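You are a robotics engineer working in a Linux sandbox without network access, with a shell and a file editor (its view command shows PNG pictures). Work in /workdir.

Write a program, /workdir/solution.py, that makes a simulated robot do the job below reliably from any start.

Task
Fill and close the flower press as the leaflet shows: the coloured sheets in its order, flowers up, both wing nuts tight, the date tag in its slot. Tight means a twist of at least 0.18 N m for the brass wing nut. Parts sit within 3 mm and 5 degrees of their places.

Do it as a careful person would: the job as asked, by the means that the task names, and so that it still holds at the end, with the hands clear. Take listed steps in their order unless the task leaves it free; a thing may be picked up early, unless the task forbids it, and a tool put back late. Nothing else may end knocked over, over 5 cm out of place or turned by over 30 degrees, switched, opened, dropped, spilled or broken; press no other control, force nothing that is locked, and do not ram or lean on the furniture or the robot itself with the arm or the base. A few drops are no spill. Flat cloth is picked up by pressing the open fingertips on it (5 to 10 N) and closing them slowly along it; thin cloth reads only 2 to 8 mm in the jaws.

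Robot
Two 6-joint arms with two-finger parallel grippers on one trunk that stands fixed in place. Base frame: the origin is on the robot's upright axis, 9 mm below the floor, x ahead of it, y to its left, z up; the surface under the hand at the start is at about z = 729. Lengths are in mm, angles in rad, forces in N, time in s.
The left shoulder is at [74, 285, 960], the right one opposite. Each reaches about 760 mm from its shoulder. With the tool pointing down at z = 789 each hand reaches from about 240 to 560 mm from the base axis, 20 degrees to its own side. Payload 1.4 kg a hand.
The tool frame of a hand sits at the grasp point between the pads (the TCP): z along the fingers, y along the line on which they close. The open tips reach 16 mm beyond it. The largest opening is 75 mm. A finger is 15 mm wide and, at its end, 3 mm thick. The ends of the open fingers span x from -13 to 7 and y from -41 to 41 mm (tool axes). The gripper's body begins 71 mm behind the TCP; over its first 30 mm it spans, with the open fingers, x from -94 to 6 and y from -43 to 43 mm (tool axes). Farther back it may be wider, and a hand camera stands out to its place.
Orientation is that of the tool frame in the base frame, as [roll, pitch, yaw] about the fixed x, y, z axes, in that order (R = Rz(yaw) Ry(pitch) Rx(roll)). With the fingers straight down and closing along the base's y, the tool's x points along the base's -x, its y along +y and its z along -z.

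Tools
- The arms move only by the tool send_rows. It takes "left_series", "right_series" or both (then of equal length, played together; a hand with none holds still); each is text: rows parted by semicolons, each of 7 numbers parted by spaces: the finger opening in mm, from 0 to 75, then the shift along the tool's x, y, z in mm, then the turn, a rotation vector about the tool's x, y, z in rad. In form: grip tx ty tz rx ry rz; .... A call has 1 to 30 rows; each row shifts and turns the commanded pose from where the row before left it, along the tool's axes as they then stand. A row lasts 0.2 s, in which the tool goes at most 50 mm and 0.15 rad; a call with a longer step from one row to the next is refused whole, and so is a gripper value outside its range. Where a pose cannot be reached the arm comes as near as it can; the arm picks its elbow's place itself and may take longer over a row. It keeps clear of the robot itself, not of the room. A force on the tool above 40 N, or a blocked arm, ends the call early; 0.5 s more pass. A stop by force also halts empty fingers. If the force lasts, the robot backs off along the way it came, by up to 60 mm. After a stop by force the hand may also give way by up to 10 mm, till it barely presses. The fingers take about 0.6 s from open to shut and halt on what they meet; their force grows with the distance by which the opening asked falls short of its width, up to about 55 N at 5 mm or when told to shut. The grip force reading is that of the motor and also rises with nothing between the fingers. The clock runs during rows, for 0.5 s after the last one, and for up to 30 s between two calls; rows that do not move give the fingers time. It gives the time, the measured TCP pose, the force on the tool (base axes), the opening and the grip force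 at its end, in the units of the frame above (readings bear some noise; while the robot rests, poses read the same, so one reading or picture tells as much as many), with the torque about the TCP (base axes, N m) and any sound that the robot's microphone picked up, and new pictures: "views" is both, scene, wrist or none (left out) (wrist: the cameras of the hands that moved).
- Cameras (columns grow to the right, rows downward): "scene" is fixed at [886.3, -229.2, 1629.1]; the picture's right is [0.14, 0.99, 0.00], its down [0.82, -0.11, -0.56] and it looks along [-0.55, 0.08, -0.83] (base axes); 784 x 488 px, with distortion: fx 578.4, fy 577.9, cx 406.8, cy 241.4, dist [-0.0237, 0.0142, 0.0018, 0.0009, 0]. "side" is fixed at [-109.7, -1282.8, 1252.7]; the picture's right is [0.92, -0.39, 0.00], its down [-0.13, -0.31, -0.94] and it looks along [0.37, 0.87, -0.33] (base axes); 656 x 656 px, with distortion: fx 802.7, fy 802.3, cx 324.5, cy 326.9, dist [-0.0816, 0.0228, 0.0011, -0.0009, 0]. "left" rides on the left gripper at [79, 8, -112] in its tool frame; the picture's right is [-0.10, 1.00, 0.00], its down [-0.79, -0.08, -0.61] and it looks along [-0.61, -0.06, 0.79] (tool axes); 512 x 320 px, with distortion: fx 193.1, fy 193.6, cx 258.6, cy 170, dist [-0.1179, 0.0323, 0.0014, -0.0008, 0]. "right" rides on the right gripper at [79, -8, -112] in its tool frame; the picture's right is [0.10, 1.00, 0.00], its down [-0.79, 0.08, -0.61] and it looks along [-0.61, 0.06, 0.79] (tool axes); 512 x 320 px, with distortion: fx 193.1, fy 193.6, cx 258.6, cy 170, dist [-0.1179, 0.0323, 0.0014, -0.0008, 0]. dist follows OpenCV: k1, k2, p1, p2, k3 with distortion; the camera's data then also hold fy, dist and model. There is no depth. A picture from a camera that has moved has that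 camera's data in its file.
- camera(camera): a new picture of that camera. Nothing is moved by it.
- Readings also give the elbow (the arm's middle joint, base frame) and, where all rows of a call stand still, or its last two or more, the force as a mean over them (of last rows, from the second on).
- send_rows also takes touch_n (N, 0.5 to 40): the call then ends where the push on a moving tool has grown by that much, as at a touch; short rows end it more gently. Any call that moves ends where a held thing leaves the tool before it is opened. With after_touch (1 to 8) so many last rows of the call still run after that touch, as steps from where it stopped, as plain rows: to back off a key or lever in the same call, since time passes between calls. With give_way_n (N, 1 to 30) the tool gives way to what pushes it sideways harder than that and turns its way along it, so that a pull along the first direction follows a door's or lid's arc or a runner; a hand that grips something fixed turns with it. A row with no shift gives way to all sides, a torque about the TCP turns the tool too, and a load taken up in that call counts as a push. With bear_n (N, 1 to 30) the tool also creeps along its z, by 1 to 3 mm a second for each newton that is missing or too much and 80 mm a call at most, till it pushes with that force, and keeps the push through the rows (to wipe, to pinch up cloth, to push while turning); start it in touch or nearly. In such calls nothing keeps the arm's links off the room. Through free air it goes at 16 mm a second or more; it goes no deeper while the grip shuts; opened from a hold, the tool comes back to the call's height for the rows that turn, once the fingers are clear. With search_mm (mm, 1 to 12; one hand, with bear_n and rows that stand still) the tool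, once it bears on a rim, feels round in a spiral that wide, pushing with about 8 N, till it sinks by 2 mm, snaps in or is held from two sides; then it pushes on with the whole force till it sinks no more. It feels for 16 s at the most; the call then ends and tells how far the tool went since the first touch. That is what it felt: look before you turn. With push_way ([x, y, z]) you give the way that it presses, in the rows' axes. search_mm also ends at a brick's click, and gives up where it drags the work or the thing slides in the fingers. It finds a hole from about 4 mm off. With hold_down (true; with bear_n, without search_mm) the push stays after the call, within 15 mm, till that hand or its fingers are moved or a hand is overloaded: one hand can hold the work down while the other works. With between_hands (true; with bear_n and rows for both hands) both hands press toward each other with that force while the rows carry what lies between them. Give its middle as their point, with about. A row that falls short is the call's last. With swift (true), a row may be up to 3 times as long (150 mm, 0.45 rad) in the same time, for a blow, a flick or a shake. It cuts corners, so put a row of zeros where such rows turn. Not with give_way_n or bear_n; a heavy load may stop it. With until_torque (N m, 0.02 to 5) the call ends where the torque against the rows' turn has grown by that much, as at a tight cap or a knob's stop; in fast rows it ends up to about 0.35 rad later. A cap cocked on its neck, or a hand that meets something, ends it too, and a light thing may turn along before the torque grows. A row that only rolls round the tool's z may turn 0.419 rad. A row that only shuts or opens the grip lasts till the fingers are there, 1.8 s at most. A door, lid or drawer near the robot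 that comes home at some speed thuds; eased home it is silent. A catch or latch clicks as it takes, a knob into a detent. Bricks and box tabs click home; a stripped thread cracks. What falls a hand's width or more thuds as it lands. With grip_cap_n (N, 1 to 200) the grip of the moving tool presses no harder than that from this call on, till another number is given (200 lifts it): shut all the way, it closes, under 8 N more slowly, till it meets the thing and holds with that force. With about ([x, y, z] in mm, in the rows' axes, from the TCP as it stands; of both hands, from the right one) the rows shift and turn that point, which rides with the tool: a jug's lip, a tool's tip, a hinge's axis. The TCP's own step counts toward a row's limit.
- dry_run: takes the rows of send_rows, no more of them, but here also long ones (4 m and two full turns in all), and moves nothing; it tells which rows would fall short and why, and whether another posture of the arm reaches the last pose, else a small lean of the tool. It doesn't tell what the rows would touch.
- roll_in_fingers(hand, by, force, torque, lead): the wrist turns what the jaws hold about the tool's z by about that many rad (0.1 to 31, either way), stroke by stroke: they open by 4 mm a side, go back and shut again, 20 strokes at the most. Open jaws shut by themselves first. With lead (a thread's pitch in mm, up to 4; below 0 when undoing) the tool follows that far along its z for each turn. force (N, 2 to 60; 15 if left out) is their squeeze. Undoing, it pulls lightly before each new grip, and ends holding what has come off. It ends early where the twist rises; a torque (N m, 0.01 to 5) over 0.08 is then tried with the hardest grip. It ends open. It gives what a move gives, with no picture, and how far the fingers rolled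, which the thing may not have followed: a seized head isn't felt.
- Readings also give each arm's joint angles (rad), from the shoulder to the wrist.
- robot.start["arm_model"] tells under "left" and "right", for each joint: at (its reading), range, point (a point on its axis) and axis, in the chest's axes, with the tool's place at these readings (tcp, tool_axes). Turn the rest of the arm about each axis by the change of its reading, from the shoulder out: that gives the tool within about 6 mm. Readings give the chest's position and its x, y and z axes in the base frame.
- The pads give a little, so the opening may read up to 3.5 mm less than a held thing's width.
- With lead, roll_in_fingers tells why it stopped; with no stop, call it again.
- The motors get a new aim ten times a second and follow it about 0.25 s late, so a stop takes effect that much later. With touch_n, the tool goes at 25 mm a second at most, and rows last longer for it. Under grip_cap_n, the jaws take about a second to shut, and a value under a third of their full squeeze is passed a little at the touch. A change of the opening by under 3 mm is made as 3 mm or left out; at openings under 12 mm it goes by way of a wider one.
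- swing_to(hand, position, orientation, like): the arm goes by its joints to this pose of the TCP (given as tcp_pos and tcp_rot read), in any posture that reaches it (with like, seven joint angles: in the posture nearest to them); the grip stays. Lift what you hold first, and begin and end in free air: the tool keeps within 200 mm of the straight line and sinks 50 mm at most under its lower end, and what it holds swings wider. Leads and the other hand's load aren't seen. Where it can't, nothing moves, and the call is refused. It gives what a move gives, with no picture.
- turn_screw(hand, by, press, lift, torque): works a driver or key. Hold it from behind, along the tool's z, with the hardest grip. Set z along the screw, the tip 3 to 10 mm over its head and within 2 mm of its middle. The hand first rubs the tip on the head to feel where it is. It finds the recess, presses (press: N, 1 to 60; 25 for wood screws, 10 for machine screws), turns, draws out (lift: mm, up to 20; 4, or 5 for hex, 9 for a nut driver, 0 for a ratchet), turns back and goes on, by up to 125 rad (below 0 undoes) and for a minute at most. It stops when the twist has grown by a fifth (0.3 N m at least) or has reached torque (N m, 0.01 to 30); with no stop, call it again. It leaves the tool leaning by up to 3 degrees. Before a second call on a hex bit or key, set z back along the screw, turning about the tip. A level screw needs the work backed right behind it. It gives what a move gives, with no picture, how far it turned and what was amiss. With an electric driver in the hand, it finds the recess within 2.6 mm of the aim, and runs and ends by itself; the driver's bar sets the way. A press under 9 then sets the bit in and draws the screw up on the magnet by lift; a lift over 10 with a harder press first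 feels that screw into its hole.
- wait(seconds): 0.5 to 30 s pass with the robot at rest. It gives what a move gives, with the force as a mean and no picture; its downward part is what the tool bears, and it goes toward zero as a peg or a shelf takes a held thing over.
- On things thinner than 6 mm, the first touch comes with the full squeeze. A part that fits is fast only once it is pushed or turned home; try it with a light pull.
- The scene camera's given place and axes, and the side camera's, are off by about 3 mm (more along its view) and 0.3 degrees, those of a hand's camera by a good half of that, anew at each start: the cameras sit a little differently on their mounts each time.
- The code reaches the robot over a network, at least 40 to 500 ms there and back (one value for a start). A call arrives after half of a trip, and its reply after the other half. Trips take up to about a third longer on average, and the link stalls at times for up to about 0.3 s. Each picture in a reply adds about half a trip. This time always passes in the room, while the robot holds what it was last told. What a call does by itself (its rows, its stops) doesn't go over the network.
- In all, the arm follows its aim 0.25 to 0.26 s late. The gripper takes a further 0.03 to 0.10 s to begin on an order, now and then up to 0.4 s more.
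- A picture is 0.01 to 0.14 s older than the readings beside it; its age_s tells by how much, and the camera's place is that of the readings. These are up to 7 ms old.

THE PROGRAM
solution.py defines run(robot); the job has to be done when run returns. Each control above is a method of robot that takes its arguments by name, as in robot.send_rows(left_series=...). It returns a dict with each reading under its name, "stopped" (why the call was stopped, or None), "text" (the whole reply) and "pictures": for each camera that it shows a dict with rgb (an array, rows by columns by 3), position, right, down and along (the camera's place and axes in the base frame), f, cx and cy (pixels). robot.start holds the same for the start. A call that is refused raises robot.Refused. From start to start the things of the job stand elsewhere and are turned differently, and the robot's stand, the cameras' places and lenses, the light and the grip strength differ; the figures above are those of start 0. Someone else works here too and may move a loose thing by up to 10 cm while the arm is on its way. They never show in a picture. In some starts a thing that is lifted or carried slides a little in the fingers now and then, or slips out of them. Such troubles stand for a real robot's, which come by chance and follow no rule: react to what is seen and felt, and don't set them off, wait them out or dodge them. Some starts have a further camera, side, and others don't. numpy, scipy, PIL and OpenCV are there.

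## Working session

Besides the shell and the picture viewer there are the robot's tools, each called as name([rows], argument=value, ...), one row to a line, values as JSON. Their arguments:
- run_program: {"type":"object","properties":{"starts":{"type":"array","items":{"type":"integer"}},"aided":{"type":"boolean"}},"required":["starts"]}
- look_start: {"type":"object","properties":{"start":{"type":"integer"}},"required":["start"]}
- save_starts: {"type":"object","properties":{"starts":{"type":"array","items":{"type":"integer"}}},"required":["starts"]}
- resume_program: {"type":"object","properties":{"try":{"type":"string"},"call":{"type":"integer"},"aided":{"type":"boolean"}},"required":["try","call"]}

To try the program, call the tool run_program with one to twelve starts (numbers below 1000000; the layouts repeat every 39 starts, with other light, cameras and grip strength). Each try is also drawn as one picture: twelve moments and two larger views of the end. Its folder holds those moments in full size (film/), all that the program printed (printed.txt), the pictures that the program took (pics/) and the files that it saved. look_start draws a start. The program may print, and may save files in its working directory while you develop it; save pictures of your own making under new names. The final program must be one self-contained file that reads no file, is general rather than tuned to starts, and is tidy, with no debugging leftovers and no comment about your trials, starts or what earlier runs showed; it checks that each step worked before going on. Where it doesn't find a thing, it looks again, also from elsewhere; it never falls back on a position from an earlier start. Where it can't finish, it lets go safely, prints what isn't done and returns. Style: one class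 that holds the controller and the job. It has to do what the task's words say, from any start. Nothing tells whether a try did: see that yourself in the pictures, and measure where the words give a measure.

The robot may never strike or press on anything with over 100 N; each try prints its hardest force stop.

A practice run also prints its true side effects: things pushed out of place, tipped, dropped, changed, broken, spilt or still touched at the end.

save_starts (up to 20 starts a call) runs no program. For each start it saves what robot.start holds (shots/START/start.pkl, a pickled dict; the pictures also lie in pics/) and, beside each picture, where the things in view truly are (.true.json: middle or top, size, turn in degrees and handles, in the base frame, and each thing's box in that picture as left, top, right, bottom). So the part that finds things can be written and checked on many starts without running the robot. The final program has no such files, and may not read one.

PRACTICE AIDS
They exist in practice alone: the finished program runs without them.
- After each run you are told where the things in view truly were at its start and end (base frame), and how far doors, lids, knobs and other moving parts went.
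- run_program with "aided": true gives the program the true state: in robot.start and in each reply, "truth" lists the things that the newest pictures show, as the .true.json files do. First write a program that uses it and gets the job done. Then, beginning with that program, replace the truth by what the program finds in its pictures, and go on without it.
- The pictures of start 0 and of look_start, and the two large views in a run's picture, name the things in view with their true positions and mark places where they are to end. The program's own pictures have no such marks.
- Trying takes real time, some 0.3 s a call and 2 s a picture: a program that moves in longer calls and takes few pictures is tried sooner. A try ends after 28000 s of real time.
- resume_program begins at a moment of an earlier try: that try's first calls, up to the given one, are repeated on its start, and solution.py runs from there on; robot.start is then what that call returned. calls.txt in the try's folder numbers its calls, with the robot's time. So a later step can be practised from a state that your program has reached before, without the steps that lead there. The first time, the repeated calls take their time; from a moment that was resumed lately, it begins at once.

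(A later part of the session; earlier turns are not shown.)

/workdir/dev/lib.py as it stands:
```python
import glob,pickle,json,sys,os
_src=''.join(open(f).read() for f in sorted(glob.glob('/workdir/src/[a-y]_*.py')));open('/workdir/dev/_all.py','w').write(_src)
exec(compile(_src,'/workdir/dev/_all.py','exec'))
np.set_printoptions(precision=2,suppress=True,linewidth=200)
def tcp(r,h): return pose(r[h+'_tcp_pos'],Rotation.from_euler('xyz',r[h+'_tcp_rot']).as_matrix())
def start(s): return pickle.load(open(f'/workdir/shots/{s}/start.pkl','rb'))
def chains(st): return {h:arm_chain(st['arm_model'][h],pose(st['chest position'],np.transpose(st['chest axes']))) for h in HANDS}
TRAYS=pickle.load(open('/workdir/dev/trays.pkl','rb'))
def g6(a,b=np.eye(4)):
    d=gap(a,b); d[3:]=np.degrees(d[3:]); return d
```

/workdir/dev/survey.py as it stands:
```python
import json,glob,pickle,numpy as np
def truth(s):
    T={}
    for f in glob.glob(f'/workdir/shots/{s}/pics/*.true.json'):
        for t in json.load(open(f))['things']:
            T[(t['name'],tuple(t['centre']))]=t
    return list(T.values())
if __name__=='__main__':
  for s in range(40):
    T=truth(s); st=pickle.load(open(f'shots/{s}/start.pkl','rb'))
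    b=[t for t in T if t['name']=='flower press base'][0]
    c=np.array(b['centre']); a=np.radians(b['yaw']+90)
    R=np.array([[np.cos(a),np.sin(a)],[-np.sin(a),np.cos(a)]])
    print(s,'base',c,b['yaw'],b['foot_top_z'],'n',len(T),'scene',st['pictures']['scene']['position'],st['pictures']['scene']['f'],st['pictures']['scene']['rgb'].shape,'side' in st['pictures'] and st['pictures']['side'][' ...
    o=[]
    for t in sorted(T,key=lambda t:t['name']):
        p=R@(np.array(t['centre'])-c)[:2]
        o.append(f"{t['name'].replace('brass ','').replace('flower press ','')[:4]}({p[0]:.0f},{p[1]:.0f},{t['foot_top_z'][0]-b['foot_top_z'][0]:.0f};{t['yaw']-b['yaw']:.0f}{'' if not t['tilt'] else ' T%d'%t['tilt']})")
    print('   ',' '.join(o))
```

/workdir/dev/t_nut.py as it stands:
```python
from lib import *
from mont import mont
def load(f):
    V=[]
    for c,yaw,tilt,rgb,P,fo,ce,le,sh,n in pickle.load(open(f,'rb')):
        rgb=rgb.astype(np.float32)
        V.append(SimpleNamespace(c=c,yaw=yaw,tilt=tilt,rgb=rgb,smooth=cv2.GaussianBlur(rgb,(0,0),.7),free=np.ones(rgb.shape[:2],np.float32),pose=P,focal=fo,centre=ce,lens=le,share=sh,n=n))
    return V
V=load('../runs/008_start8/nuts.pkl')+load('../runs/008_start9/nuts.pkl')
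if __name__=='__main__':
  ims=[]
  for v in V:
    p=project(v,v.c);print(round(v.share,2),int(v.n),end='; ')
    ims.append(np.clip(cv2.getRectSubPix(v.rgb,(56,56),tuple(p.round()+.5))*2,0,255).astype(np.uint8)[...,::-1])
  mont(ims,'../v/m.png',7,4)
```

```bash
cd /workdir && cat src/f_plan.py src/z_run.py dev/t_plan.py
```

```text
    # ------------------------------------------------------------ planning

    @staticmethod
    def holds(part, rough):
        """Where a part can be held: (cost, point, closing line, width, depths of the fingertips)."""
        x_axis, y_axis = part.pose[:3, :2].T
        half = part.high[2] / 2
        if rough:
            body = np.vstack([piece * k + piece.mean(0) * (1 - k) for piece in part.pieces for k in (1, 0.5)])
            body, hub, holds = carry(part.pose, body), carry(part.pose, part.pieces[0].mean(0)), []
            for angle in rad(np.arange(0, 180, 20)):
                across, axis, _ = flat(0, 0, 0, angle)[:3, :3].T
                lane = (body[abs((body - hub) @ across) < 9] - hub) @ axis
                point = hub + axis * (lane.max() + lane.min()) / 2
                under = min(hub[2] - body[:, 2].min() - 1, 8)
                holds.append((8 * abs(axis @ y_axis * (across @ y_axis)), point, axis, np.ptp(lane), (under,)))
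            return holds
        if part.kind in PLATES:
            holds = [(abs(y) / 30, (0, y, half), x_axis, 2 * part.high[0], (half + 5, half + 3, half - 0.5))
                     for y in (0, 30, -30, 69, -69)]
        elif part.kind == "washer":
            holds = [(0, (0, 0, half), x_axis * np.cos(a) + y_axis * np.sin(a), 22, (4.5, 1.1))
                     for a in rad(np.arange(0, 180, 30))]
        elif part.kind == "nut":
            holds = [(0, (0, 0, 10.7), y_axis, 30.3, (7.5, 5, 3.5, 2.2)), (4, (0, 0, 4.5), x_axis, 11.5, (3,))]
        else:
            holds = [(0, (0, 0, 40), x_axis, 4, (10,)), (3, (0, 0, 32), y_axis, 34, (8, 1.5))]
        return [(cost, carry(part.pose, point), *rest) for cost, point, *rest in holds]

    def grasps(self, part, rough):
        """Ways to take a part, the handiest first: (cost, tool pose, width, opening)."""
        found = []
        for (cost, point, axis, width, unders), side in product(self.holds(part, rough), (1, -1)):
            yaw, slope = np.arctan2(-side * axis[0], side * axis[1]), -side * np.arcsin(axis[2])
            leans = [(0.8 * abs(lean), slope + rad(lean)) for lean in (0, 5, -5, 9, -9) if abs(slope) < 0.6]
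            leans += [(0.5, 0.0)] if 0.1 < abs(slope) < 0.4 else []
            pitches = (0, 12, -12, 24, -24, 34, -34, 44)
            for pitch, (extra, lean), k, play in product(pitches, leans, range(len(unders)), (14, 8)):
                found.append((cost + extra + 1.5 * k + (pitch / 20) ** 2 + (14 - play) / 2,
                              (point, yaw, rad(pitch), lean, unders[k]), width, min(width + play, 75)))
        for cost, grip, width, opening in sorted(found, key=lambda grasp: grasp[0]):
            yield cost, grip_pose(*grip), width, opening

    def can_work(self, arm, tool, opening):
        return (self.margin(arm, tool, opening) > 0.06 and self.margin(arm, raised(tool, 22), opening) > 0.04
                and self.way_out(arm, tool, opening) is not None)

    def picks(self, part, most=np.inf, rough=False):
        """The grasps up to a cost that a hand has room and reach for, as the part lies."""
        arms = sorted(self.arms, key=lambda arm: norm(self.shoulder(arm) - part.pose[:3, 3]))
        for cost, tool, width, opening in self.grasps(part, rough):
            if cost > most:
                return
            for arm in (arm for arm in arms if self.margin(arm, tool, opening) > 0.06):
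                if not all(self.clear(tool, gape, part) for gape in (opening, width)):
                    break
                if self.can_work(arm, tool, opening):
                    yield SimpleNamespace(arm=arm, part=part, grasp=inv(part.pose) @ tool, width=width,
                                          opening=opening, rough=rough)

    def plan_fitting(self, part, seat, mouth, most=np.inf):
        """A pick with which the same hand can bring the part down over its seat from the height
        of the mouth, or None."""
        if part.kind == "nut" and tilt_of(part.pose) > 0.1:
            return None
        if part.kind in ("washer", "nut"):
            turns = [flat(0, 0, 0, yaw) for yaw in rad(np.arange(0, 360, 30))]
        else:
            turns = [flat(0, 0, 0, yaw) for yaw in ((0, np.pi) if part.kind == "spacer" else (0,))]
        if part.kind in ("sheet", "spacer") and most == np.inf:
            turns += [pose(turn=(0, lean, 0)) for lean in (-0.08, 0.08)]
        for plan in self.picks(part, most):
            tools = [at_height(seat, mouth) @ turn @ plan.grasp for turn in turns]
            ease = lambda tool: (min(self.margin(plan.arm, tool, plan.opening), 0.3) - 5 * tilt_of(tool @ inv(plan.grasp))
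                                 - 0.05 * norm(gap(tool, part.pose @ plan.grasp)[3:]))
            for tool in sorted(tools, key=ease, reverse=True):
                if self.can_work(plan.arm, tool, plan.opening) and self.clear(raised(tool, -11), plan.opening, part):
                    plan.over = tool @ inv(plan.grasp)
                    return plan
        return None

    @contextmanager
    def supposing(self, part, frame):
        before, part.pose = part.pose, frame
        try:
            yield
        finally:
            part.pose = before

    def free_spots(self, arm, part):
        """Bare places on the tray, those in easy reach first."""
        spots = np.array([(x, y, 0.0) for x in range(-130, 131, 50) for y in (-RACK_Y, -150, 150, RACK_Y)])
        around = box_points((-28, -28, 7), (28, 28, 12), 4)
        spots = [spot for spot in spots if self.room(spot + around, part).min() > 2]
        return sorted(spots, key=lambda spot: abs(norm((spot - self.shoulder(arm))[:2]) - 340) - 0.2 * arm.side * spot[1])[:3]

    def set_downs(self, plan, pitch):
        """Poses just over the tray to which the hand, so pitched, can bring the part that it holds."""
        for spot, yaw in product(self.free_spots(plan.arm, plan.part), (0, 30, -30, 60, -60, 90, -90)):
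            frame = hand_down((0, 0, 0), rad(yaw), pitch) @ inv(plan.grasp)
            frame[:3, 3] = spot
            frame = raised(frame, 1 - corners_of(plan.part, frame)[:, 2].min())
            tool = frame @ plan.grasp
            if self.can_work(plan.arm, tool, plan.opening) and self.clear(tool, plan.opening, plan.part):
                yield frame

    def plan_righting(self, part):
        """A pick with which a small part can be stood on the tray nearly upright, or None."""
        best = None
        for plan in islice(self.picks(part), 40):
            tilt = lambda pitch: tilt_of(hand_down((0, 0, 0), 0, pitch) @ inv(plan.grasp))
            pitch = min(rad(np.arange(-36, 47, 2)), key=tilt)
            plan.tilt = tilt(pitch)
            if plan.tilt < (best.tilt - 0.1 if best else 0.72):
                plan.over = next(self.set_downs(plan, pitch), None)
                best = best if plan.over is None else plan
            if best and best.tilt < 0.3:
                break
        return best

    def plan_relay(self, part):
        """Stands a small part upright in easy reach, or else lays it where that can be done next."""
        plan = self.plan_righting(part)
        if plan:
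            return plan
        for plan in islice(self.picks(part, rough=True), 10):
            pitch = -np.arcsin((part.pose @ plan.grasp)[2, 0])
            for plan.over in self.set_downs(plan, pitch):
                with self.supposing(part, raised(plan.over, -1)):
                    if self.plan_righting(part):
                        return plan
        return None

    def drag_length(self, part, way, seat, mouth):
        """How far a plate is to slide along its rails to be easy to take, or else can slide."""
        ahead = box_points((0, part.low[1], 1), (12, part.high[1], 1), 4) * (way, 1, 1)
        length = 0
        while length < 220:
            frame = nudge(part.pose, (way * (length + 4), 0))
            level = flat(*frame[:3, 3], wrap(yaw_of(frame), np.pi))
            if self.room(carry(level, ahead + (way * part.high[0], 0, 0)), part).min() < 0.5 or not self.borne(part, frame, 8 * way):
                break
            length += 4
            with self.supposing(part, nudge(frame, (-12 * way, 0))):
                if length % 20 == 0 and self.plan_fitting(part, seat, mouth, 2):
                    break
        return length

    def borne(self, part, frame, x):
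        """Whether a plate at this pose has a support on both sides, so far ahead of its middle."""
        line = carry(nudge(frame, (x, 0)), box_points((0, part.low[1], 0), (0, part.high[1], 0), 4))
        return all(half.min() < 1 for half in np.array_split(self.room(line, part), 2))

    def plan_drag(self, part, seat, mouth):
        """A way to slide a plate into reach with the shut fingers resting on it, or None."""
        way = 1 if carry(self.tray, part.pose[:3, 3])[0] < BEAM[1, 0] + 120 else -1
        step = np.array([way * self.drag_length(part, way, seat, mouth), 0, 0])
        end = nudge(part.pose, step)
        x = next((x for x in (15 * way, 8 * way, 0) if self.borne(part, end, x + 10 * way)), -6 * way)
        slants = ((30, 0), (40, 0), (35, 90), (35, -90), (45, 90), (45, -90), (52, 90), (52, -90), (-24, 0), (-34, 0), (0, 90))
        for (tilt, roll), aside, arm in product(slants if norm(step) >= 8 else (), (0, 30), self.arms):
            point = carry(part.pose, (0, 0, part.high[2])) + (x, aside * arm.side, 0)
            out = point + step / 2 - self.shoulder(arm)
            tool = hand_down(point, np.arctan2(out[1], out[0]), rad(tilt)) @ pose(turn=(0, 0, rad(roll)))
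            points = carry(tool, hand_points(0)[0])
            tool = nudge(tool, point - points[points[:, 2] < points[:, 2].min() + 0.1].mean(0))
            if all(self.can_work(arm, t, 0) and self.clear(t, 0, part) for t in (tool, nudge(tool, step))):
                return SimpleNamespace(arm=arm, part=part, grasp=inv(part.pose) @ tool, opening=0, step=step)
        return None


def run(robot):
    FlowerPress(robot).run()
from lib import *
from survey import truth
import time
def world(n):
    s=FlowerPress(SimpleNamespace(start=start(n)));s.tray=TRAYS[n]
    for k,f in rack_places(): s.parts.append(new_part(k,'wood' if k!='sheet' else SHEET_COLOURS[RACK_X.index(f[0,3])],f))
    s.parts+=[new_part('base','wood',flat(0,0,0),'placed'),new_part('tag','red',flat(-113,0,0))]+[new_part('washer','brass',flat(-113,y,9)) for y in(55,-55)]
    for t in truth(n):
        if 'nut' in t['name']:
            tl=t['tilt'];R=Rotation.from_euler('ZXY',[t['yaw']+90,13 if tl==96 else tl if tl<60 else 0,tl if tl>60 else 0],degrees=True).as_matrix()
            p=new_part('nut','brass',inv(s.tray)@pose(t['centre'],R)@pose((0,0,-7.5)))
            if 0<tl<60 and p.pose[0,2]>0: p.pose=about(middle_of(p),np.r_[0,0,0,0,0,np.pi])@p.pose
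            z=corners_of(p)[:,2].min();p.pose=raised(p.pose,(0 if z>-4 else -9)-z);s.parts.append(p)
    return s
def desc(p):
    T=p.part.pose@p.grasp;y,l,pi=Rotation.from_matrix(T[:3,:3]).as_euler('ZXY',degrees=True)
    return '%s%.0f/%.0f/%.0f'%(p.arm.name[0],y,wrap(180-pi,360),l)+('/o%.0f'%carry(p.grasp,(0,0,10))[1] if p.part.kind in PLATES else '')
if __name__=='__main__':
  for n in map(int,sys.argv[1:]):
    s=world(n);z=BASE_TOP;o=[];t0=time.time()
    def do(part,seat,mouth):
        for k in range(4):
            p=s.plan_fitting(part,seat,mouth,3.9 if part.kind in PLATES else np.inf)
            if not p and part.kind in PLATES:
                d=s.plan_drag(part,seat,mouth)
                if d: o.append('D%d:%s'%(d.step[0],desc(d)));part.pose=nudge(part.pose,d.step);continue
                p=s.plan_fitting(part,seat,mouth)
            if p:
                d=desc(p)
                u=[abs(float(x.strip('olr'))) for x in d.split('/')]
                if u[1]>30 or u[2]>1: o.append(part.name[:3]+':'+d)
                break
            if part.kind in PLATES: o.append('**FAIL '+part.name);break
            p=s.plan_relay(part)
            if not p: o.append('**FAIL '+part.name);break
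            o.append('R%.0f:%s'%(np.degrees(tilt_of(p.over)),desc(p)));part.pose=flat(*p.over[:2,3],0,yaw_of(p.over)) if tilt_of(p.over)<.8 else raised(p.over,-1)
        part.pose,part.state=seat,'placed'
    for name in LEAFLET_ORDER:
        part=min((p for p in s.parts if p.name==name and p.state=='loose'),key=lambda p:p.pose[0,3]);do(part,flat(0,0,z),STUD_TOP);z+=part.high[2]
    for kind,dz in(('washer',0),('nut',7)):
        for y in(78,-78): do(max((p for p in s.parts if p.name==kind and p.state=='loose'),key=lambda p:p.pose[1,3]),flat(0,y,z+dz),STUD_TOP)
    do(s.parts[11],flat(0,0,z-10),z)
    print(n,'%.0fs'%(time.time()-t0),' '.join(o),flush=True)
```

```bash
cd /workdir && cat dev/boot.py dev/exp7.py dev/rec.py dev/build.sh dev/lib.py dev/survey.py; cat dev/ed.py dev/mont.py dev/crop.py
```

```text
def L(s,arm,tag=''):
    b=s.where(arm);r=arm.read;v=s.look(arm);f=v.fit
    return v
def boot(robot):
    s=FlowerPress(robot)
    s.tray,n=find_tray(robot.start['pictures']['scene'],730)
    for k,f in rack_places(): s.parts.append(new_part(k,'wood' if k!='sheet' else SHEET_COLOURS[RACK_X.index(f[0,3])],f))
    s.parts+=[new_part('base','wood',flat(0,0,0)),new_part('tag','red',flat(-113,0,0))]+[new_part('washer','brass',flat(-113,y,9)) for y in(55,-55)]
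    for arm in s.arms:
        V=[]
        for (x,y,z,yaw),g in (((-60,230,190,0),75),((-30,245,125,70),40),((-70,80,125,0),10)):
            s.travel(arm,hand_down((x,y*arm.side,z),rad(yaw*arm.side)),g);V.append(L(s,arm,arm.name))
        f=s.calibrate(arm,V);print('mount',f.step[:3],f.share)
    return s
def true_nuts(s,truth):
    b=[t for t in truth if t['name']=='flower press base'][0]
    T=flat(*b['centre'][:2],b['foot_top_z'][0],rad(b['yaw']+90));s.true_tray=T
    return [(carry(inv(T),t['centre']),t['yaw']-b['yaw'],t['tilt']) for t in truth if 'nut' in t['name']]
def experiment(robot):
    s=boot(robot);arm=s.arms[1];out=open('dbg.txt','w')
    def P(*a): print(s.robot.n,*a,file=out,flush=True)
    def dry(goals):
        rows=[];aim=arm.aim
        for g in goals:
            st=inv(aim)@g;aim=g;rows.append(" ".join(f"{v:.4f}" for v in (50,*st[:3,3],*turn_of(st))))
        return robot.dry_run(right_series='; '.join(rows))
    s.park(s.arms[0])
    import os;P(os.getcwd(),os.path.exists('/workdir/NOTES.md'))
    for z in range(660,810,15):
        r=dry([hand_down((x,-150,z),0) for x in (400,200)]);P(z,r['text'].split('short by')[-1][:10])
    c,yaw,tilt=[n for n in true_nuts(s,robot.start['truth']) if n[2]==0][0]
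    nut=new_part('nut','brass',flat(c[0],c[1],0,rad(yaw)));s.parts.append(nut)
    G=max((hand_down((0,0,10.5),a,rad(12))@pose((1.5,0,-8)) for a in(0,np.pi)),key=lambda g:s.margin(arm,nut.pose@g))
    def fit(v,sp):
        for k in range(2):
            f=s.fit_part(nut,[v],sp,(4,2.5,2),pivot=carry(nut.pose,(0,0,10)));nut.pose=f.motion@nut.pose
        tr=[t for t in s.robot.log[-1][2]['truth'] if 'nut' in t['name']];tr=min(tr,key=lambda t:norm(carry(inv(s.true_tray),t['centre'])-nut.pose[:3,3])) if tr else None
        P('nut',g6(nut.pose),'%.2f'%f.share,'true',tr and (carry(inv(s.true_tray),tr['centre'])-(0,0,7.5),tr['yaw'],tr['tilt']),'hand',g6(v.tool@inv(G)),'F',arm.force,arm.torque[2],arm.opening)
    s.travel(arm,raised(nut.pose@G,40),45);s.look(arm)
    for k in range(2): fit(s.land(arm,raised(nut.pose@G,15)),(3,3,.01,1e-3,1e-3,.2))
    s.shift(arm,(0,0,-15));s.set_grip(arm,0,15,rest=5);v=s.look(arm);fit(v,(3,3,.01,1e-3,1e-3,.2))
    arm.held=nut;nut.state='held';arm.hold=inv(v.tool)@nut.pose;nut.colour='on wood'
    a=yaw_of(G@inv(hand_down((0,0,0),0)))
    T=lambda z,yaw:flat(0,-STUD_Y,z,rad(yaw)-a)
    s.travel(arm,T(STUD_TOP+20,110)@inv(arm.hold));fit(s.look(arm),(.3,.3,.01,.02,.02,.02))
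    for k in range(5):
        v=s.land(arm,T(STUD_TOP+3,110)@inv(arm.hold));fit(v,(.3,.3,.01,.02,.02,.02))
        if norm(nut.pose[:2,3]-(0,-STUD_Y))<.5:break
    for k in range(2): s.shift(arm,(0,0,-10));fit(s.look(arm),(.3,.3,.3,.02,.02,.02))
    for k in range(14):
        z=nut.pose[2,3]
        st=s.send(arm,[s.reading_for(arm,T(z-2,y)@inv(arm.hold)) for y in np.r_[np.linspace(110,-70,25)[1:],-70]],until_torque=.15);fit(s.look(arm),(.5,.5,.5,.02,.02,.05))
        if st:
            P(st,s.reply['text'][-300:])
            for i in range(6):
                s.shift(arm,(0,0,0,0,0,-.02),rest=2);fit(s.look(arm),(.5,.5,.5,.02,.02,.05))
            break
        s.set_grip(arm,50);arm.held=None;nut.state='loose';z=nut.pose[2,3]
        s.send(arm,[s.reading_for(arm,T(z+6,y)@G) for y in np.linspace(-70,110,24)]);nut.pose=nut.pose@flat(0,0,0,np.pi)
        s.land(arm,T(z,110)@G)
        s.set_grip(arm,0,15,rest=5);v=s.look(arm);f=s.fit_part(nut,[v],(.5,.5,2,.02,.02,.1));nut.pose=f.motion@nut.pose;arm.held=nut;nut.state='held';arm.hold=inv(v.tool)@nut.pose


# ---- development only
import pickle, time, traceback
np.set_printoptions(precision=2, suppress=True, linewidth=200)
def g6(a, b=np.eye(4)):
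    d = gap(a, b); d[3:] = np.degrees(d[3:]); return d
def _strip(r):
    r = dict(r); r['pictures'] = {k: {a: b for a, b in p.items() if a != 'rgb'} for k, p in r.get('pictures', {}).items()}; return r
class Rec:
    def __init__(s, robot):
        s.r = robot; s.start = robot.start; s.Refused = robot.Refused; s.log = [('start', {}, _strip(robot.start))]; s.n = 0; s.spent = 0
    def __getattr__(s, name):
        def call(**kw):
            s.n += 1; t = time.time()
            try: r = getattr(s.r, name)(**kw)
            except s.Refused as e:
                s.log.append((name, kw, str(e))); raise
            s.spent += time.time() - t
            s.log.append((name, kw, _strip(r)))
            if r.get('stopped'): print('  STOP', s.n, r['stopped'])
            return r
        return call
_run = run
def run(robot):
    r = Rec(robot); t = time.time()
    try: globals().get('experiment', _run)(r)
    except Exception: print(traceback.format_exc()[-700:])
    finally:
        pickle.dump(r.log, open('log.pkl', 'wb')); print('calls', r.n, 'real %.0f s, of it robot %.0f s' % (time.time() - t, r.spent))
#!/bin/bash
cd /workdir
if [ "$1" = final ]; then cat src/[a-z]_*.py > solution.py; else cat src/[a-z]_*.py dev/rec.py "$@" > solution.py; fi
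python3 -m py_compile solution.py && wc -l solution.py
import glob,pickle,json,sys,os
_src=''.join(open(f).read() for f in sorted(glob.glob('/workdir/src/[a-y]_*.py')));open('/workdir/dev/_all.py','w').write(_src)
exec(compile(_src,'/workdir/dev/_all.py','exec'))
np.set_printoptions(precision=2,suppress=True,linewidth=200)
def tcp(r,h): return pose(r[h+'_tcp_pos'],Rotation.from_euler('xyz',r[h+'_tcp_rot']).as_matrix())
def start(s): return pickle.load(open(f'/workdir/shots/{s}/start.pkl','rb'))
def chains(st): return {h:arm_chain(st['arm_model'][h],pose(st['chest position'],np.transpose(st['chest axes']))) for h in HANDS}
TRAYS=pickle.load(open('/workdir/dev/trays.pkl','rb'))
def g6(a,b=np.eye(4)):
    d=gap(a,b); d[3:]=np.degrees(d[3:]); return d
import json,glob,pickle,numpy as np
def truth(s):
    T={}
    for f in glob.glob(f'/workdir/shots/{s}/pics/*.true.json'):
        for t in json.load(open(f))['things']:
            T[(t['name'],tuple(t['centre']))]=t
    return list(T.values())
if __name__=='__main__':
  for s in range(40):
    T=truth(s); st=pickle.load(open(f'shots/{s}/start.pkl','rb'))
    b=[t for t in T if t['name']=='flower press base'][0]
    c=np.array(b['centre']); a=np.radians(b['yaw']+90)
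    R=np.array([[np.cos(a),np.sin(a)],[-np.sin(a),np.cos(a)]])
    print(s,'base',c,b['yaw'],b['foot_top_z'],'n',len(T),'scene',st['pictures']['scene']['position'],st['pictures']['scene']['f'],st['pictures']['scene']['rgb'].shape,'side' in st['pictures'] and st['pictures']['side']['position'])
    o=[]
    for t in sorted(T,key=lambda t:t['name']):
        p=R@(np.array(t['centre'])-c)[:2]
        o.append(f"{t['name'].replace('brass ','').replace('flower press ','')[:4]}({p[0]:.0f},{p[1]:.0f},{t['foot_top_z'][0]-b['foot_top_z'][0]:.0f};{t['yaw']-b['yaw']:.0f}{'' if not t['tilt'] else ' T%d'%t['tilt']})")
    print('   ',' '.join(o))
def sub(p,*pairs):
    p='/workdir/'+p;t=open(p).read()
    for a,b in pairs:
        assert t.count(a)>=1,a
        t=t.replace(a,b)
    open(p,'w').write(t)
def cut(p,a,b,new):
    p='/workdir/'+p;t=open(p).read();i=t.index(a);j=t.index(b,i) if b else len(t);open(p,'w').write(t[:i]+new+t[j:])
import sys,cv2,glob,numpy as np
def mont(fs,out,cols=3,k=1,gain=1.0):
    ims=[]
    for f in fs:
        i=cv2.imread(f) if isinstance(f,str) else f
        i=cv2.resize(i,None,fx=k,fy=k,interpolation=cv2.INTER_CUBIC if k>=1 else cv2.INTER_AREA)
        i=np.clip(i*gain,0,255).astype(np.uint8)
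        if isinstance(f,str): cv2.putText(i,f.split('/')[-1][:-4],(4,14),0,.5,(0,255,255),1)
        ims.append(i)
    H=max(i.shape[0] for i in ims);W=max(i.shape[1] for i in ims)
    ims=[np.pad(i,((0,H-i.shape[0]),(0,W-i.shape[1]),(0,0))) for i in ims]
    cols=min(cols,len(ims))
    while len(ims)%cols: ims.append(ims[0]*0)
    cv2.imwrite(out,np.vstack([np.hstack(ims[i:i+cols]) for i in range(0,len(ims),cols)]))
if __name__=='__main__':
    mont(sys.argv[4:],'/workdir/v/m.png',int(sys.argv[1]),float(sys.argv[2]),float(sys.argv[3]))
import sys,cv2,numpy as np
from mont import mont
def crop(f,cx,cy,r,k):
    i=cv2.imread(f) if isinstance(f,str) else f
    cx,cy=int(cx),int(cy)
    i=np.pad(i,((r,r),(r,r),(0,0)))[cy:cy+2*r,cx:cx+2*r]
    return cv2.resize(i,None,fx=k,fy=k,interpolation=cv2.INTER_CUBIC)
```

```bash
cd /workdir && ls runs/011_start9 runs/013_start23; grep -l "def look" -r runs/*/ dev 2>/dev/null | head; cat dev/t_nut2.py
```

```text
runs/011_start9:
calls.txt
dbg.txt
film
film.png
log.pkl
pics
printed.txt
solution.py

runs/013_start23:
calls.txt
d.pkl
film
film.png
log.pkl
pics
printed.txt
solution.py
runs/006_start35/solution.py
runs/006_start7/solution.py
runs/007_start7/solution.py
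runs/008_start8/solution.py
runs/008_start9/solution.py
runs/009_start9/solution.py
runs/010_start9/solution.py
runs/011_start9/solution.py
runs/012_start9/solution.py
from t_nut import *
def sil(v,frame,pieces,o,k=4,n=56):
    im=np.zeros((n*k,n*k),np.uint8)
    for p in pieces: cv2.fillConvexPoly(im,cv2.convexHull((((project(v,carry(frame,p))-o+.5)*k-.5)*16).astype(np.int32)),255,8,4)
    return cv2.resize(im,(n,n),interpolation=cv2.INTER_AREA)/255.
G={}
for v in V:
    v.o=project(v,v.c).round().astype(int)-28;v.b=brassiness(v.smooth[v.o[1]:v.o[1]+56,v.o[0]:v.o[0]+56]);G.setdefault(tuple(v.c),[]).append(v)
Rs=Rotation.random(1200,random_state=0).as_matrix();F={}
for c,vs in G.items():
    def sc(f): return sum((sil(v,f,NUT_PIECES,v.o,1)*(2*v.b-1)).sum() for v in vs)
    F[c]=max((pose(c,R)@pose(-NUT_MIDDLE) for R in Rs),key=sc)
x=np.r_[np.ravel(nut_pieces.__defaults__[0]),2.6,6.5,5.2,8];x0=x.copy()
mk=lambda x:nut_pieces(x[:16].reshape(-1,2),x[16],((x[17],0),(x[18],x[19])))
for it in range(8):
    P=mk(x);J=[];r=[];W=[]
    for ci,(c,vs) in enumerate(G.items()):
        for k in range(2):
            f=fit_edges([(v,outline(v,F[c],P,'brass')) for v in vs],np.array(c),(3,3,3,.3,.3,.3),(3,2));F[c]=f.motion@F[c]
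        if it==7: print(c,carry(F[c],(0,0,7.5)),np.degrees(tilt_of(F[c])),f.share,f.swell)
        for v in vs:
            e=outline(v,F[c],P,'brass');px,n,t,fl=edge_pixels(v,e);o,s=edge_offsets(v,e,px,n,2);q=px+o[:,None]*n
            def dist(x,Fr=F[c]):
                H=[cv2.convexHull(project(v,carry(Fr,p)).astype(np.float32)) for p in mk(x)]
                return np.array([max(cv2.pointPolygonTest(h,tuple(p),True) for h in H) for p in q])
            d=dist(x);Jp=np.zeros((len(d),24));Jp[:,6*ci:6*ci+6]=np.transpose([(dist(x,nudge(F[c],u*.003))-d)/.003 for u in np.eye(6)])
            J.append(np.c_[np.transpose([(dist(x+.02*u)-d)/.02 for u in np.eye(len(x))]),Jp]);r.append(d);W.append(t*s/(1+(d/.6)**2))
    J=np.vstack(J);r=np.concatenate(r);W=np.concatenate(W)
    x=x-np.linalg.solve(J.T@(J*W[:,None])+.5*np.eye(44),J.T@(W*r)+.5*np.r_[x-x0,np.zeros(24)])[:20]
print(x,np.sqrt((W*r*r).sum()/W.sum()))
ims=[]
for v in V:
    im=cv2.resize(np.clip(v.rgb[v.o[1]:v.o[1]+56,v.o[0]:v.o[0]+56]*2,0,255).astype(np.uint8)[...,::-1],None,fx=4,fy=4,interpolation=cv2.INTER_CUBIC)
    for p in project(v,outline(v,F[tuple(v.c)],mk(x),'brass')[:,:3]): cv2.circle(im,tuple(((p-v.o+.5)*4).astype(int).tolist()),1,(255,255,0),-1)
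    ims.append(im)
mont(ims[::2],'../v/m.png',5)
```

View /workdir/start0/pics/000_scene.png

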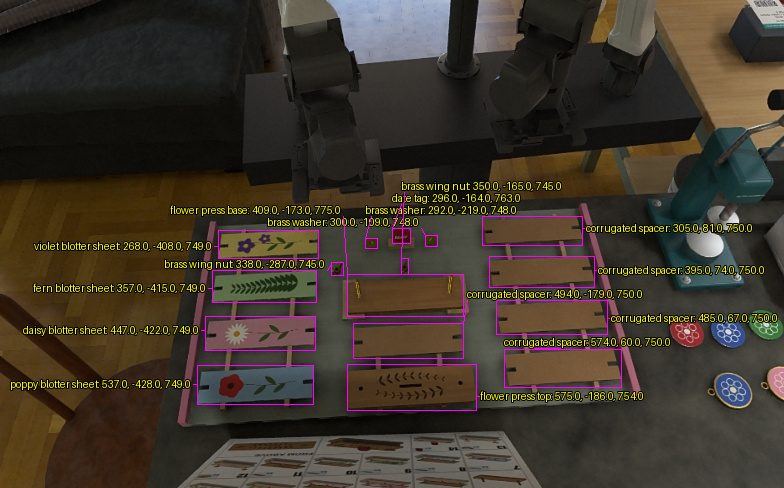

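```bash
cd /workdir && awk '/def in_view/,/^# ---- development/' runs/012_start9/solution.py | head -150; cat dev/t_nut.py; cat dev/exp3.py
```

```text
    def in_view(self, view, edges, but=None):
        """Those of the edges that no part hides."""
        for part in self.parts:
            if part is not but and part.state != "lost" and len(edges):
                margin = (2, 2, 0) if part.state != "held" else (3, 3, 2)
                edges = edges[~hidden_by(view.pose[:3, 3], edges[:, :3], part.pose,
                                         part.low - margin + (0, 0, 0.3), part.high + margin)]
        return edges

    def edges_of(self, view, part):
        if part.kind == "nut":
            return self.in_view(view, outline(view, part.pose, NUT_PIECES, part.colour), part)
        return self.in_view(view, carry_edges(part.pose, part.edges), part)

    def place_view(self, arm, view):
        tool = self.where(arm)
        view.pose, view.tool = tool @ arm.mount, tool
        if arm.held:
            arm.held.pose = tool @ arm.hold

    def look(self, arm):
        """Takes a picture with a hand's camera and corrects the hand's pose by it."""
        view = arm.view = view_of(self.robot.camera(camera=arm.name)["pictures"][arm.name])
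        arm.read, view.opening = view.pose @ inv(arm.told_mount), arm.opening
        self.place_view(arm, view)
        blank_hand(view, view.tool, arm.opening, 7 if arm.mount is arm.told_mount else 2)
        grey = tray_grey(view)
        balance(view, np.median(view.rgb, (0, 1)) if grey is None else grey)
        terms = self.error_map(arm, arm.joints)
        doubt = terms @ arm.doubt @ terms.T
        still = [part for part in self.parts if part.state in ("loose", "placed")]
        sights = [(view, np.vstack([self.in_view(view, self.fixed)] + [self.edges_of(view, p) for p in still]))]
        pivot = view.tool[:3, 3]
        fit = fit_edges(sights, pivot, 9 * doubt)
        if fit.share < 0.8:
            wide = doubt + np.diag([3, 3, 3, 0.015, 0.015, 0.015]) ** 2
            start = best_start(sights, pivot, self.random.multivariate_normal(np.zeros(6), wide, 8000), 60)
            fit = max(fit, fit_edges(sights, pivot, 9 * wide, (10, 6, 4, 2.5, 2, 2), start), key=lambda f: f.found)
        view.fit, view.sure = fit, fit.share > 0.55 and fit.found > 25
        if view.sure:
            noise = fit.covariance + np.diag([0.1, 0.1, 0.15, 0.001, 0.001, 0.0005]) ** 2
            gain = arm.doubt @ terms.T @ inv(doubt + noise)
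            arm.error = arm.error + gain @ gap(inv(fit.motion) @ view.tool, view.tool)
            arm.doubt = arm.doubt - gain @ terms @ arm.doubt
            self.place_view(arm, view)
        return view

    def fit_part(self, part, views, spread, reaches=(6, 4, 2.5, 2, 2), pivot=None):
        pivot = part.pose[:3, 3] if pivot is None else pivot
        return fit_edges([(view, self.edges_of(view, part)) for view in views], pivot, spread, reaches)

    def calibrate(self, arm, views):
        """Finds how the camera sits on the hand from the fingers' outline."""
        sights = []
        for view in views:
            bare = SimpleNamespace(**{**vars(view), "pose": arm.mount, "free": np.ones_like(view.free)})
            sights.append((bare, finger_edges(view.opening)))
        fit = fit_edges(sights, np.zeros(3), (2, 2, 2, 1e-4, 1e-4, 1e-4), (8, 6, 4, 2.5, 2, 2))
        if fit.share < 0.3:
            raise RuntimeError(f"the {arm.name} camera doesn't show its fingers")
        arm.mount = inv(fit.motion) @ arm.mount
        arm.error[6:9] += fit.step[:3]
        return fit


def run(robot):
    FlowerPress(robot).run()


# ---- development only
from lib import *
from mont import mont
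def load(f):
    V=[]
    for c,yaw,tilt,rgb,P,fo,ce,le,sh,n in pickle.load(open(f,'rb')):
        rgb=rgb.astype(np.float32)
        V.append(SimpleNamespace(c=c,yaw=yaw,tilt=tilt,rgb=rgb,smooth=cv2.GaussianBlur(rgb,(0,0),.7),free=np.ones(rgb.shape[:2],np.float32),pose=P,focal=fo,centre=ce,lens=le,share=sh,n=n))
    return V
V=load('../runs/008_start8/nuts.pkl')+load('../runs/008_start9/nuts.pkl')
if __name__=='__main__':
  ims=[]
  for v in V:
    p=project(v,v.c);print(round(v.share,2),int(v.n),end='; ')
    ims.append(np.clip(cv2.getRectSubPix(v.rgb,(56,56),tuple(p.round()+.5))*2,0,255).astype(np.uint8)[...,::-1])
  mont(ims,'../v/m.png',7,4)
def L(s,arm,tag=''):
    b=s.where(arm);r=arm.read;v=s.look(arm);f=v.fit
    print(f'{s.robot.n} look {tag} {f.found:.0f} {f.share:.2f} innov',-f.step[:3],-np.degrees(f.step[3:]),'sd',np.sqrt(np.diag(f.covariance))[:3],'creep %.1f'%norm(gap(arm.read,r)[:3]));return v
def boot(robot):
    s=FlowerPress(robot)
    s.tray,n=find_tray(robot.start['pictures']['scene'],730)
    for k,f in rack_places(): s.parts.append(new_part(k,'wood' if k!='sheet' else SHEET_COLOURS[RACK_X.index(f[0,3])],f))
    s.parts+=[new_part('base','wood',flat(0,0,0)),new_part('tag','red',flat(-113,0,0))]+[new_part('washer','brass',flat(-113,y,9)) for y in(55,-55)]
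    for arm in s.arms:
        V=[]
        for (x,y,z,yaw),g in (((-60,230,190,0),75),((-30,245,125,70),40),((-70,80,125,0),10)):
            s.travel(arm,hand_down((x,y*arm.side,z),rad(yaw*arm.side)),g);V.append(L(s,arm,arm.name))
        f=s.calibrate(arm,V);print('mount',f.step[:3],f.share)
    return s
def experiment(robot):
    s=boot(robot);arm=s.arms[1]
    T=hand_down((0,-100,110),rad(-80));s.travel(arm,T,70);L(s,arm)
    rng=np.random.default_rng(0)
    for k in range(10):
        T=nudge(T,np.r_[rng.normal(size=3)*2,rng.normal(size=3)*.008] if k%3 else (0,0,-10));o=[]
        for i in range(3): s.ease(arm,T);o.append(g6(s.where(arm),T).round(1))
        print(*o);L(s,arm)
    print(arm.friction*1000)
    z=BASE_TOP
    for part in [p for p in s.parts if p.colour in('green','yellow')]:
        G=hand_down((0,0,10),rad(-90))
        s.travel(arm,raised(part.pose@G,30),68);v=L(s,arm,'pre')
        f=s.fit_part(part,[v],(5,5,.1,1e-3,1e-3,.05));print('part',f.step[:3],f.share)
        s.ease(arm,raised(part.pose@G,12),50);L(s,arm);s.settle(arm,part.pose@G,.8);L(s,arm)
        s.set_grip(arm,0,5,rest=5);print(arm.opening,s.reply['right_grasp_force']);s.set_grip(arm,0,5,rest=3);print(arm.opening,s.reply['right_grasp_force'])
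        arm.held=part;part.state='held';arm.hold=inv(s.where(arm))@part.pose
        def H():
            v=L(s,arm);f=s.fit_part(part,[v],(3,3,3,.03,.03,.03));part.pose=f.motion@part.pose;arm.hold=inv(v.tool)@part.pose;print('   held',f.step[:3],np.degrees(f.step[3:]),round(f.share,2),'at',g6(part.pose))
        H();s.move(arm,raised(s.where(arm),30),speed=50);H()
        s.travel(arm,flat(0,0,STUD_TOP+18)@inv(arm.hold));H()
        for h in (10,4,3,3,-3,-10,-25,-45):
            s.ease(arm,flat(0,0,STUD_TOP+h)@inv(arm.hold));H();print('   F',arm.force)
        s.set_grip(arm,68);arm.held=None;part.state='placed';part.pose=flat(0,0,z);z+=2.4
        s.move(arm,raised(s.where(arm),40),rest=2);v=L(s,arm);f=s.fit_part(part,[v],(3,3,3,.03,.03,.03));print('placed',f.step[:3],np.degrees(f.step[3:]),f.share)
    print(arm.error[:6],arm.error[6:12],arm.error[12:])
```

```bash
cd /workdir && python3 dev/survey.py 2>/dev/null | awk 'NR%2==1{printf "%s base %s %s %s | ", $1,$3,$4,$6} NR%2==0{n=split($0,a," wing"); print "wing" a[2] " wing" a[3]}'; cat shots/0/pics/*scene.true.json | head -c 1500
```

```text
0 base [ 409. 775.] | wing(-63,-119,0;50) wing(-59,4,0;74) corr(-121,246,10;0) corr(-31,245,10;0) corr(59,245,10;0) corr(148,244,10;0) corr(85,-0,10;0) dais(55,-246,10;0) date(-113,1,0;0) fern(-35,-245,10;0) base(0,0,0;0) top(167,-1,10;0) popp(145,-245,10;0) viol(-124,-244,10;0)
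1 base [502. 7. -89.0 | wing(-186,9,-14;92 T50) wing(-157,-52,0;-34) corr(-124,245,10;0) corr(-34,245,10;0) corr(56,245,10;0) corr(146,244,10;0) corr(85,-0,10;0) dais(57,-245,10;0) date(-113,-0,0;0) fern(-33,-245,10;0) base(0,0,0;0) top(167,0,10;0) popp(147,-246,10;0) viol(-123,-245,10;0)
2 base [513. -53. -89.0 | wing(-76,15,0;94) wing(-174,75,0;78) corr(-122,245,10;0) corr(-32,246,10;0) corr(58,245,10;0) corr(148,244,10;0) corr(85,-0,10;0) dais(57,-245,10;0) date(-113,1,0;0) fern(-33,-244,10;0) base(0,0,0;0) top(167,-1,10;0) popp(147,-246,10;0) viol(-123,-245,10;0)
3 base [398. -24. -85.0 | wing(-188,-41,-11;134 T12) wing(-67,-31,0;203) corr(-123,245,10;0) corr(-33,245,10;0) corr(57,245,10;0) corr(147,245,10;0) corr(85,1,10;0) dais(57,-245,10;0) date(-113,-0,0;0) fern(-32,-245,10;0) base(0,0,0;0) top(167,0,10;0) popp(147,-245,10;0) viol(-123,-245,10;0)
4 base [529. 16. -90.0 | wing(-59,121,0;235) wing(-190,-139,-13;90 T21) corr(-124,245,10;0) corr(-34,245,10;0) corr(56,245,10;0) corr(146,245,10;0) corr(85,0,10;0) dais(57,-245,10;0) date(-113,0,0;0) fern(-33,-245,10;0) base(0,0,0;0) top(167,0,10;0) popp(147,-245,10;0) viol(-123,-245,10;0)
5 base [ 501. 763.] | wing(-76,-26,0;183) wing(-156,-45,0;-71) corr(-124,244,10;0) corr(-34,245,10;0) corr(57,245,10;0) corr(146,246,10;0) corr(85,-0,10;0) dais(59,-245,10;0) date(-113,-1,0;0) fern(-31,-246,10;0) base(0,0,0;0) top(168,1,10;0) popp(148,-244,10;0) viol(-121,-246,10;0)
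6 base [407. -22. -84.0 | wing(-202,167,-9;-94) wing(-175,80,0;42) corr(-122,245,10;0) corr(-32,245,10;0) corr(58,244,10;0) corr(148,244,10;0) corr(84,-1,10;0) dais(55,-246,10;0) date(-114,-0,0;0) fern(-35,-245,10;0) base(0,0,0;0) top(167,-1,10;0) popp(145,-247,10;0) viol(-125,-244,10;0)
7 base [430. -94. -85.0 | wing(-176,-72,0;-90) wing(-61,60,0;78) corr(-121,246,10;0) corr(-32,246,10;0) corr(59,245,10;0) corr(149,244,10;0) corr(84,-0,10;0) dais(55,-245,10;0) date(-113,1,0;0) fern(-35,-244,10;0) base(0,0,0;0) top(167,-1,10;0) popp(145,-246,10;0) viol(-125,-244,10;0)
8 base [421. -51. -86.0 | wing(43,132,0;88) wing(-193,-71,-13;138 T119) corr(-122,245,10;0) corr(-32,245,10;0) corr(58,246,10;0) corr(147,245,10;0) corr(85,0,10;0) dais(57,-245,10;0) date(-112,1,0;0) fern(-33,-244,10;0) base(0,0,0;0) top(167,0,10;0) popp(147,-245,10;0) viol(-123,-245,10;0)
9 base [421. -15. -93.0 | wing(-193,140,-14;176 T96) wing(-153,-94,0;262) corr(-124,244,10;0) corr(-35,245,10;0) corr(55,245,10;0) corr(145,246,10;0) corr(85,0,10;0) dais(59,-245,10;0) date(-113,-1,0;0) fern(-31,-246,10;0) base(0,0,0;0) top(167,1,10;0) popp(149,-245,10;0) viol(-121,-247,10;0)
10 base [500. -67. -90.0 | wing(-171,181,0;177) wing(-187,-114,-9;-4) corr(-126,244,10;0) corr(-36,245,10;0) corr(54,246,10;0) corr(144,246,10;0) corr(85,1,10;0) dais(59,-244,10;0) date(-113,-1,0;0) fern(-31,-245,10;0) base(0,0,0;0) top(167,1,10;0) popp(149,-244,10;0) viol(-121,-246,10;0)
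11 base [355. -55. -89.0 | wing(-61,-119,0;-1) wing(-71,118,0;109) corr(-124,245,10;0) corr(-34,245,10;0) corr(56,245,10;0) corr(146,245,10;0) corr(85,1,10;0) dais(58,-245,10;0) date(-113,-0,0;0) fern(-32,-244,10;0) base(0,0,0;0) top(167,1,10;0) popp(148,-245,10;0) viol(-122,-245,10;0)
12 base [359. -8. -87.0 | wing(-170,-70,0;5) wing(-162,114,0;94) corr(-122,246,10;0) corr(-32,245,10;0) corr(57,245,10;0) corr(147,246,10;0) corr(85,1,10;0) dais(57,-244,10;0) date(-113,-0,0;0) fern(-33,-245,10;0) base(0,0,0;0) top(167,0,10;0) popp(147,-245,10;0) viol(-123,-245,10;0)
13 base [515. -21. -86.0 | wing(-173,-52,0;244) wing(-176,45,0;240) corr(-122,246,10;0) corr(-32,246,10;0) corr(58,246,10;0) corr(148,245,10;0) corr(85,0,10;0) dais(56,-245,10;0) date(-113,1,0;0) fern(-33,-244,10;0) base(0,0,0;0) top(167,-1,10;0) popp(146,-245,10;0) viol(-123,-244,10;0)
14 base [371. 53. -88.0 | wing(-56,121,0;-10) wing(-87,1,0;202) corr(-124,245,10;0) corr(-33,245,10;0) corr(57,245,10;0) corr(147,246,10;0) corr(85,0,10;0) dais(58,-244,10;0) date(-113,-0,0;0) fern(-33,-245,10;0) base(0,0,0;0) top(167,0,10;0) popp(148,-244,10;0) viol(-123,-245,10;0)
15 base [403. -69. -86.0 | wing(-67,-76,0;-44) wing(54,-119,0;-4) corr(-124,244,10;0) corr(-34,245,10;0) corr(55,245,10;0) corr(145,245,10;0) corr(84,0,10;0) dais(58,-245,10;0) date(-113,-1,0;0) fern(-32,-245,10;0) base(0,0,0;0) top(166,0,10;0) popp(147,-245,10;0) viol(-122,-246,10;0)
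16 base [479. 59. -83.0 | wing(-52,-55,0;-7) wing(-161,109,0;83) corr(-123,246,10;0) corr(-33,245,10;0) corr(57,245,10;0) corr(147,245,10;0) corr(85,-0,10;0) dais(57,-245,10;0) date(-113,1,0;0) fern(-33,-245,10;0) base(0,0,0;0) top(167,-0,10;0) popp(146,-245,10;0) viol(-124,-245,10;0)
17 base [374. 33. -85.0 | wing(-171,56,0;131) wing(-134,101,0;192) corr(-124,244,10;0) corr(-35,245,10;0) corr(56,245,10;0) corr(145,246,10;0) corr(85,1,10;0) dais(59,-245,10;0) date(-113,-1,0;0) fern(-31,-245,10;0) base(0,0,0;0) top(167,1,10;0) popp(149,-244,10;0) viol(-121,-246,10;0)
18 base [462. -41. -83.0 | wing(-72,60,0;128) wing(-170,48,0;-87) corr(-122,246,10;0) corr(-32,245,10;0) corr(57,245,10;0) corr(148,245,10;0) corr(86,-0,10;0) dais(57,-245,10;0) date(-113,-0,0;0) fern(-33,-245,10;0) base(0,0,0;0) top(167,-0,10;0) popp(147,-245,10;0) viol(-123,-245,10;0)
19 base [ 474. 760.] | wing(-71,-24,0;-13) wing(-196,-135,-9;229) corr(-125,245,10;0) corr(-35,246,10;0) corr(55,246,10;0) corr(145,247,10;0) corr(85,1,10;0) dais(58,-244,10;0) date(-113,-0,0;0) fern(-32,-244,10;0) base(0,0,0;0) top(167,1,10;0) popp(148,-244,10;0) viol(-122,-245,10;0)
20 base [451. -74. -91.0 | wing(-171,38,0;17) wing(-52,122,0;17) corr(-124,245,10;0) corr(-34,245,10;0) corr(56,246,10;0) corr(146,246,10;0) corr(85,0,10;0) dais(58,-244,10;0) date(-113,0,0;0) fern(-32,-245,10;0) base(0,0,0;0) top(167,1,10;0) popp(148,-243,10;0) viol(-122,-245,10;0)
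{"time_s": 0.0, "things": [{"name": "corrugated spacer", "centre": [305.0, 81.0, 750.0], "size": [180.0, 52.0, 4.0], "yaw": -94.0, "tilt": 0, "foot_top_z": [748.0, 752.0], "box": [482, 216, 582, 245]}, {"name": "daisy blotter sheet", "centre": [447.0, -422.0, 749.0], "size": [180.0, 52.0, 2.0], "yaw": -94.0, "tilt": 0, "foot_top_z": [748.0, 750.0], "box": [205, 316, 315, 350]}, {"name": "corrugated spacer", "centre": [395.0, 74.0, 750.0], "size": [180.0, 52.0, 4.0], "yaw": -94.0, "tilt": 0, "foot_top_z": [748.0, 752.0], "box": [489, 256, 594, 287]}, {"name": "violet blotter sheet", "centre": [268.0, -408.0, 749.0], "size": [180.0, 52.0, 2.0], "yaw": -94.0, "tilt": 0, "foot_top_z": [748.0, 750.0], "box": [218, 230, 318, 258]}, {"name": "corrugated spacer", "centre": [485.0, 67.0, 750.0], "size": [180.0, 52.0, 4.0], "yaw": -94.0, "tilt": 0, "foot_top_z": [748.0, 752.0], "box": [496, 300, 607, 334]}, {"name": "poppy blotter sheet", "centre": [537.0, -428.0, 749.0], "size": [180.0, 52.0, 2.0], "yaw": -94.0, "tilt": 0, "foot_top_z": [748.0, 750.0], "box": [197, 365, 313, 404]}, {"name": "corrugated spacer", "centre": [574.0, 60.0, 750.0], "size": [180.0, 52.0, 4.0], "yaw": -94.0, "tilt": 0, "foot_top_z": [748.0, 752.0], "box": [504, 349, 621, 387]}, {"name": "fern blotter sheet", "centre": [357.0, -415.0, 749.0], "size": [180.0, 52.0, 2.0], "yaw": -94.0, "tilt": 0, "foot_top_z": [748.0, 750.0], "box": [212, 270, 316, 302]}, {"name": "corrugated spacer", "centre": [494.0, -179.0, 7
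```

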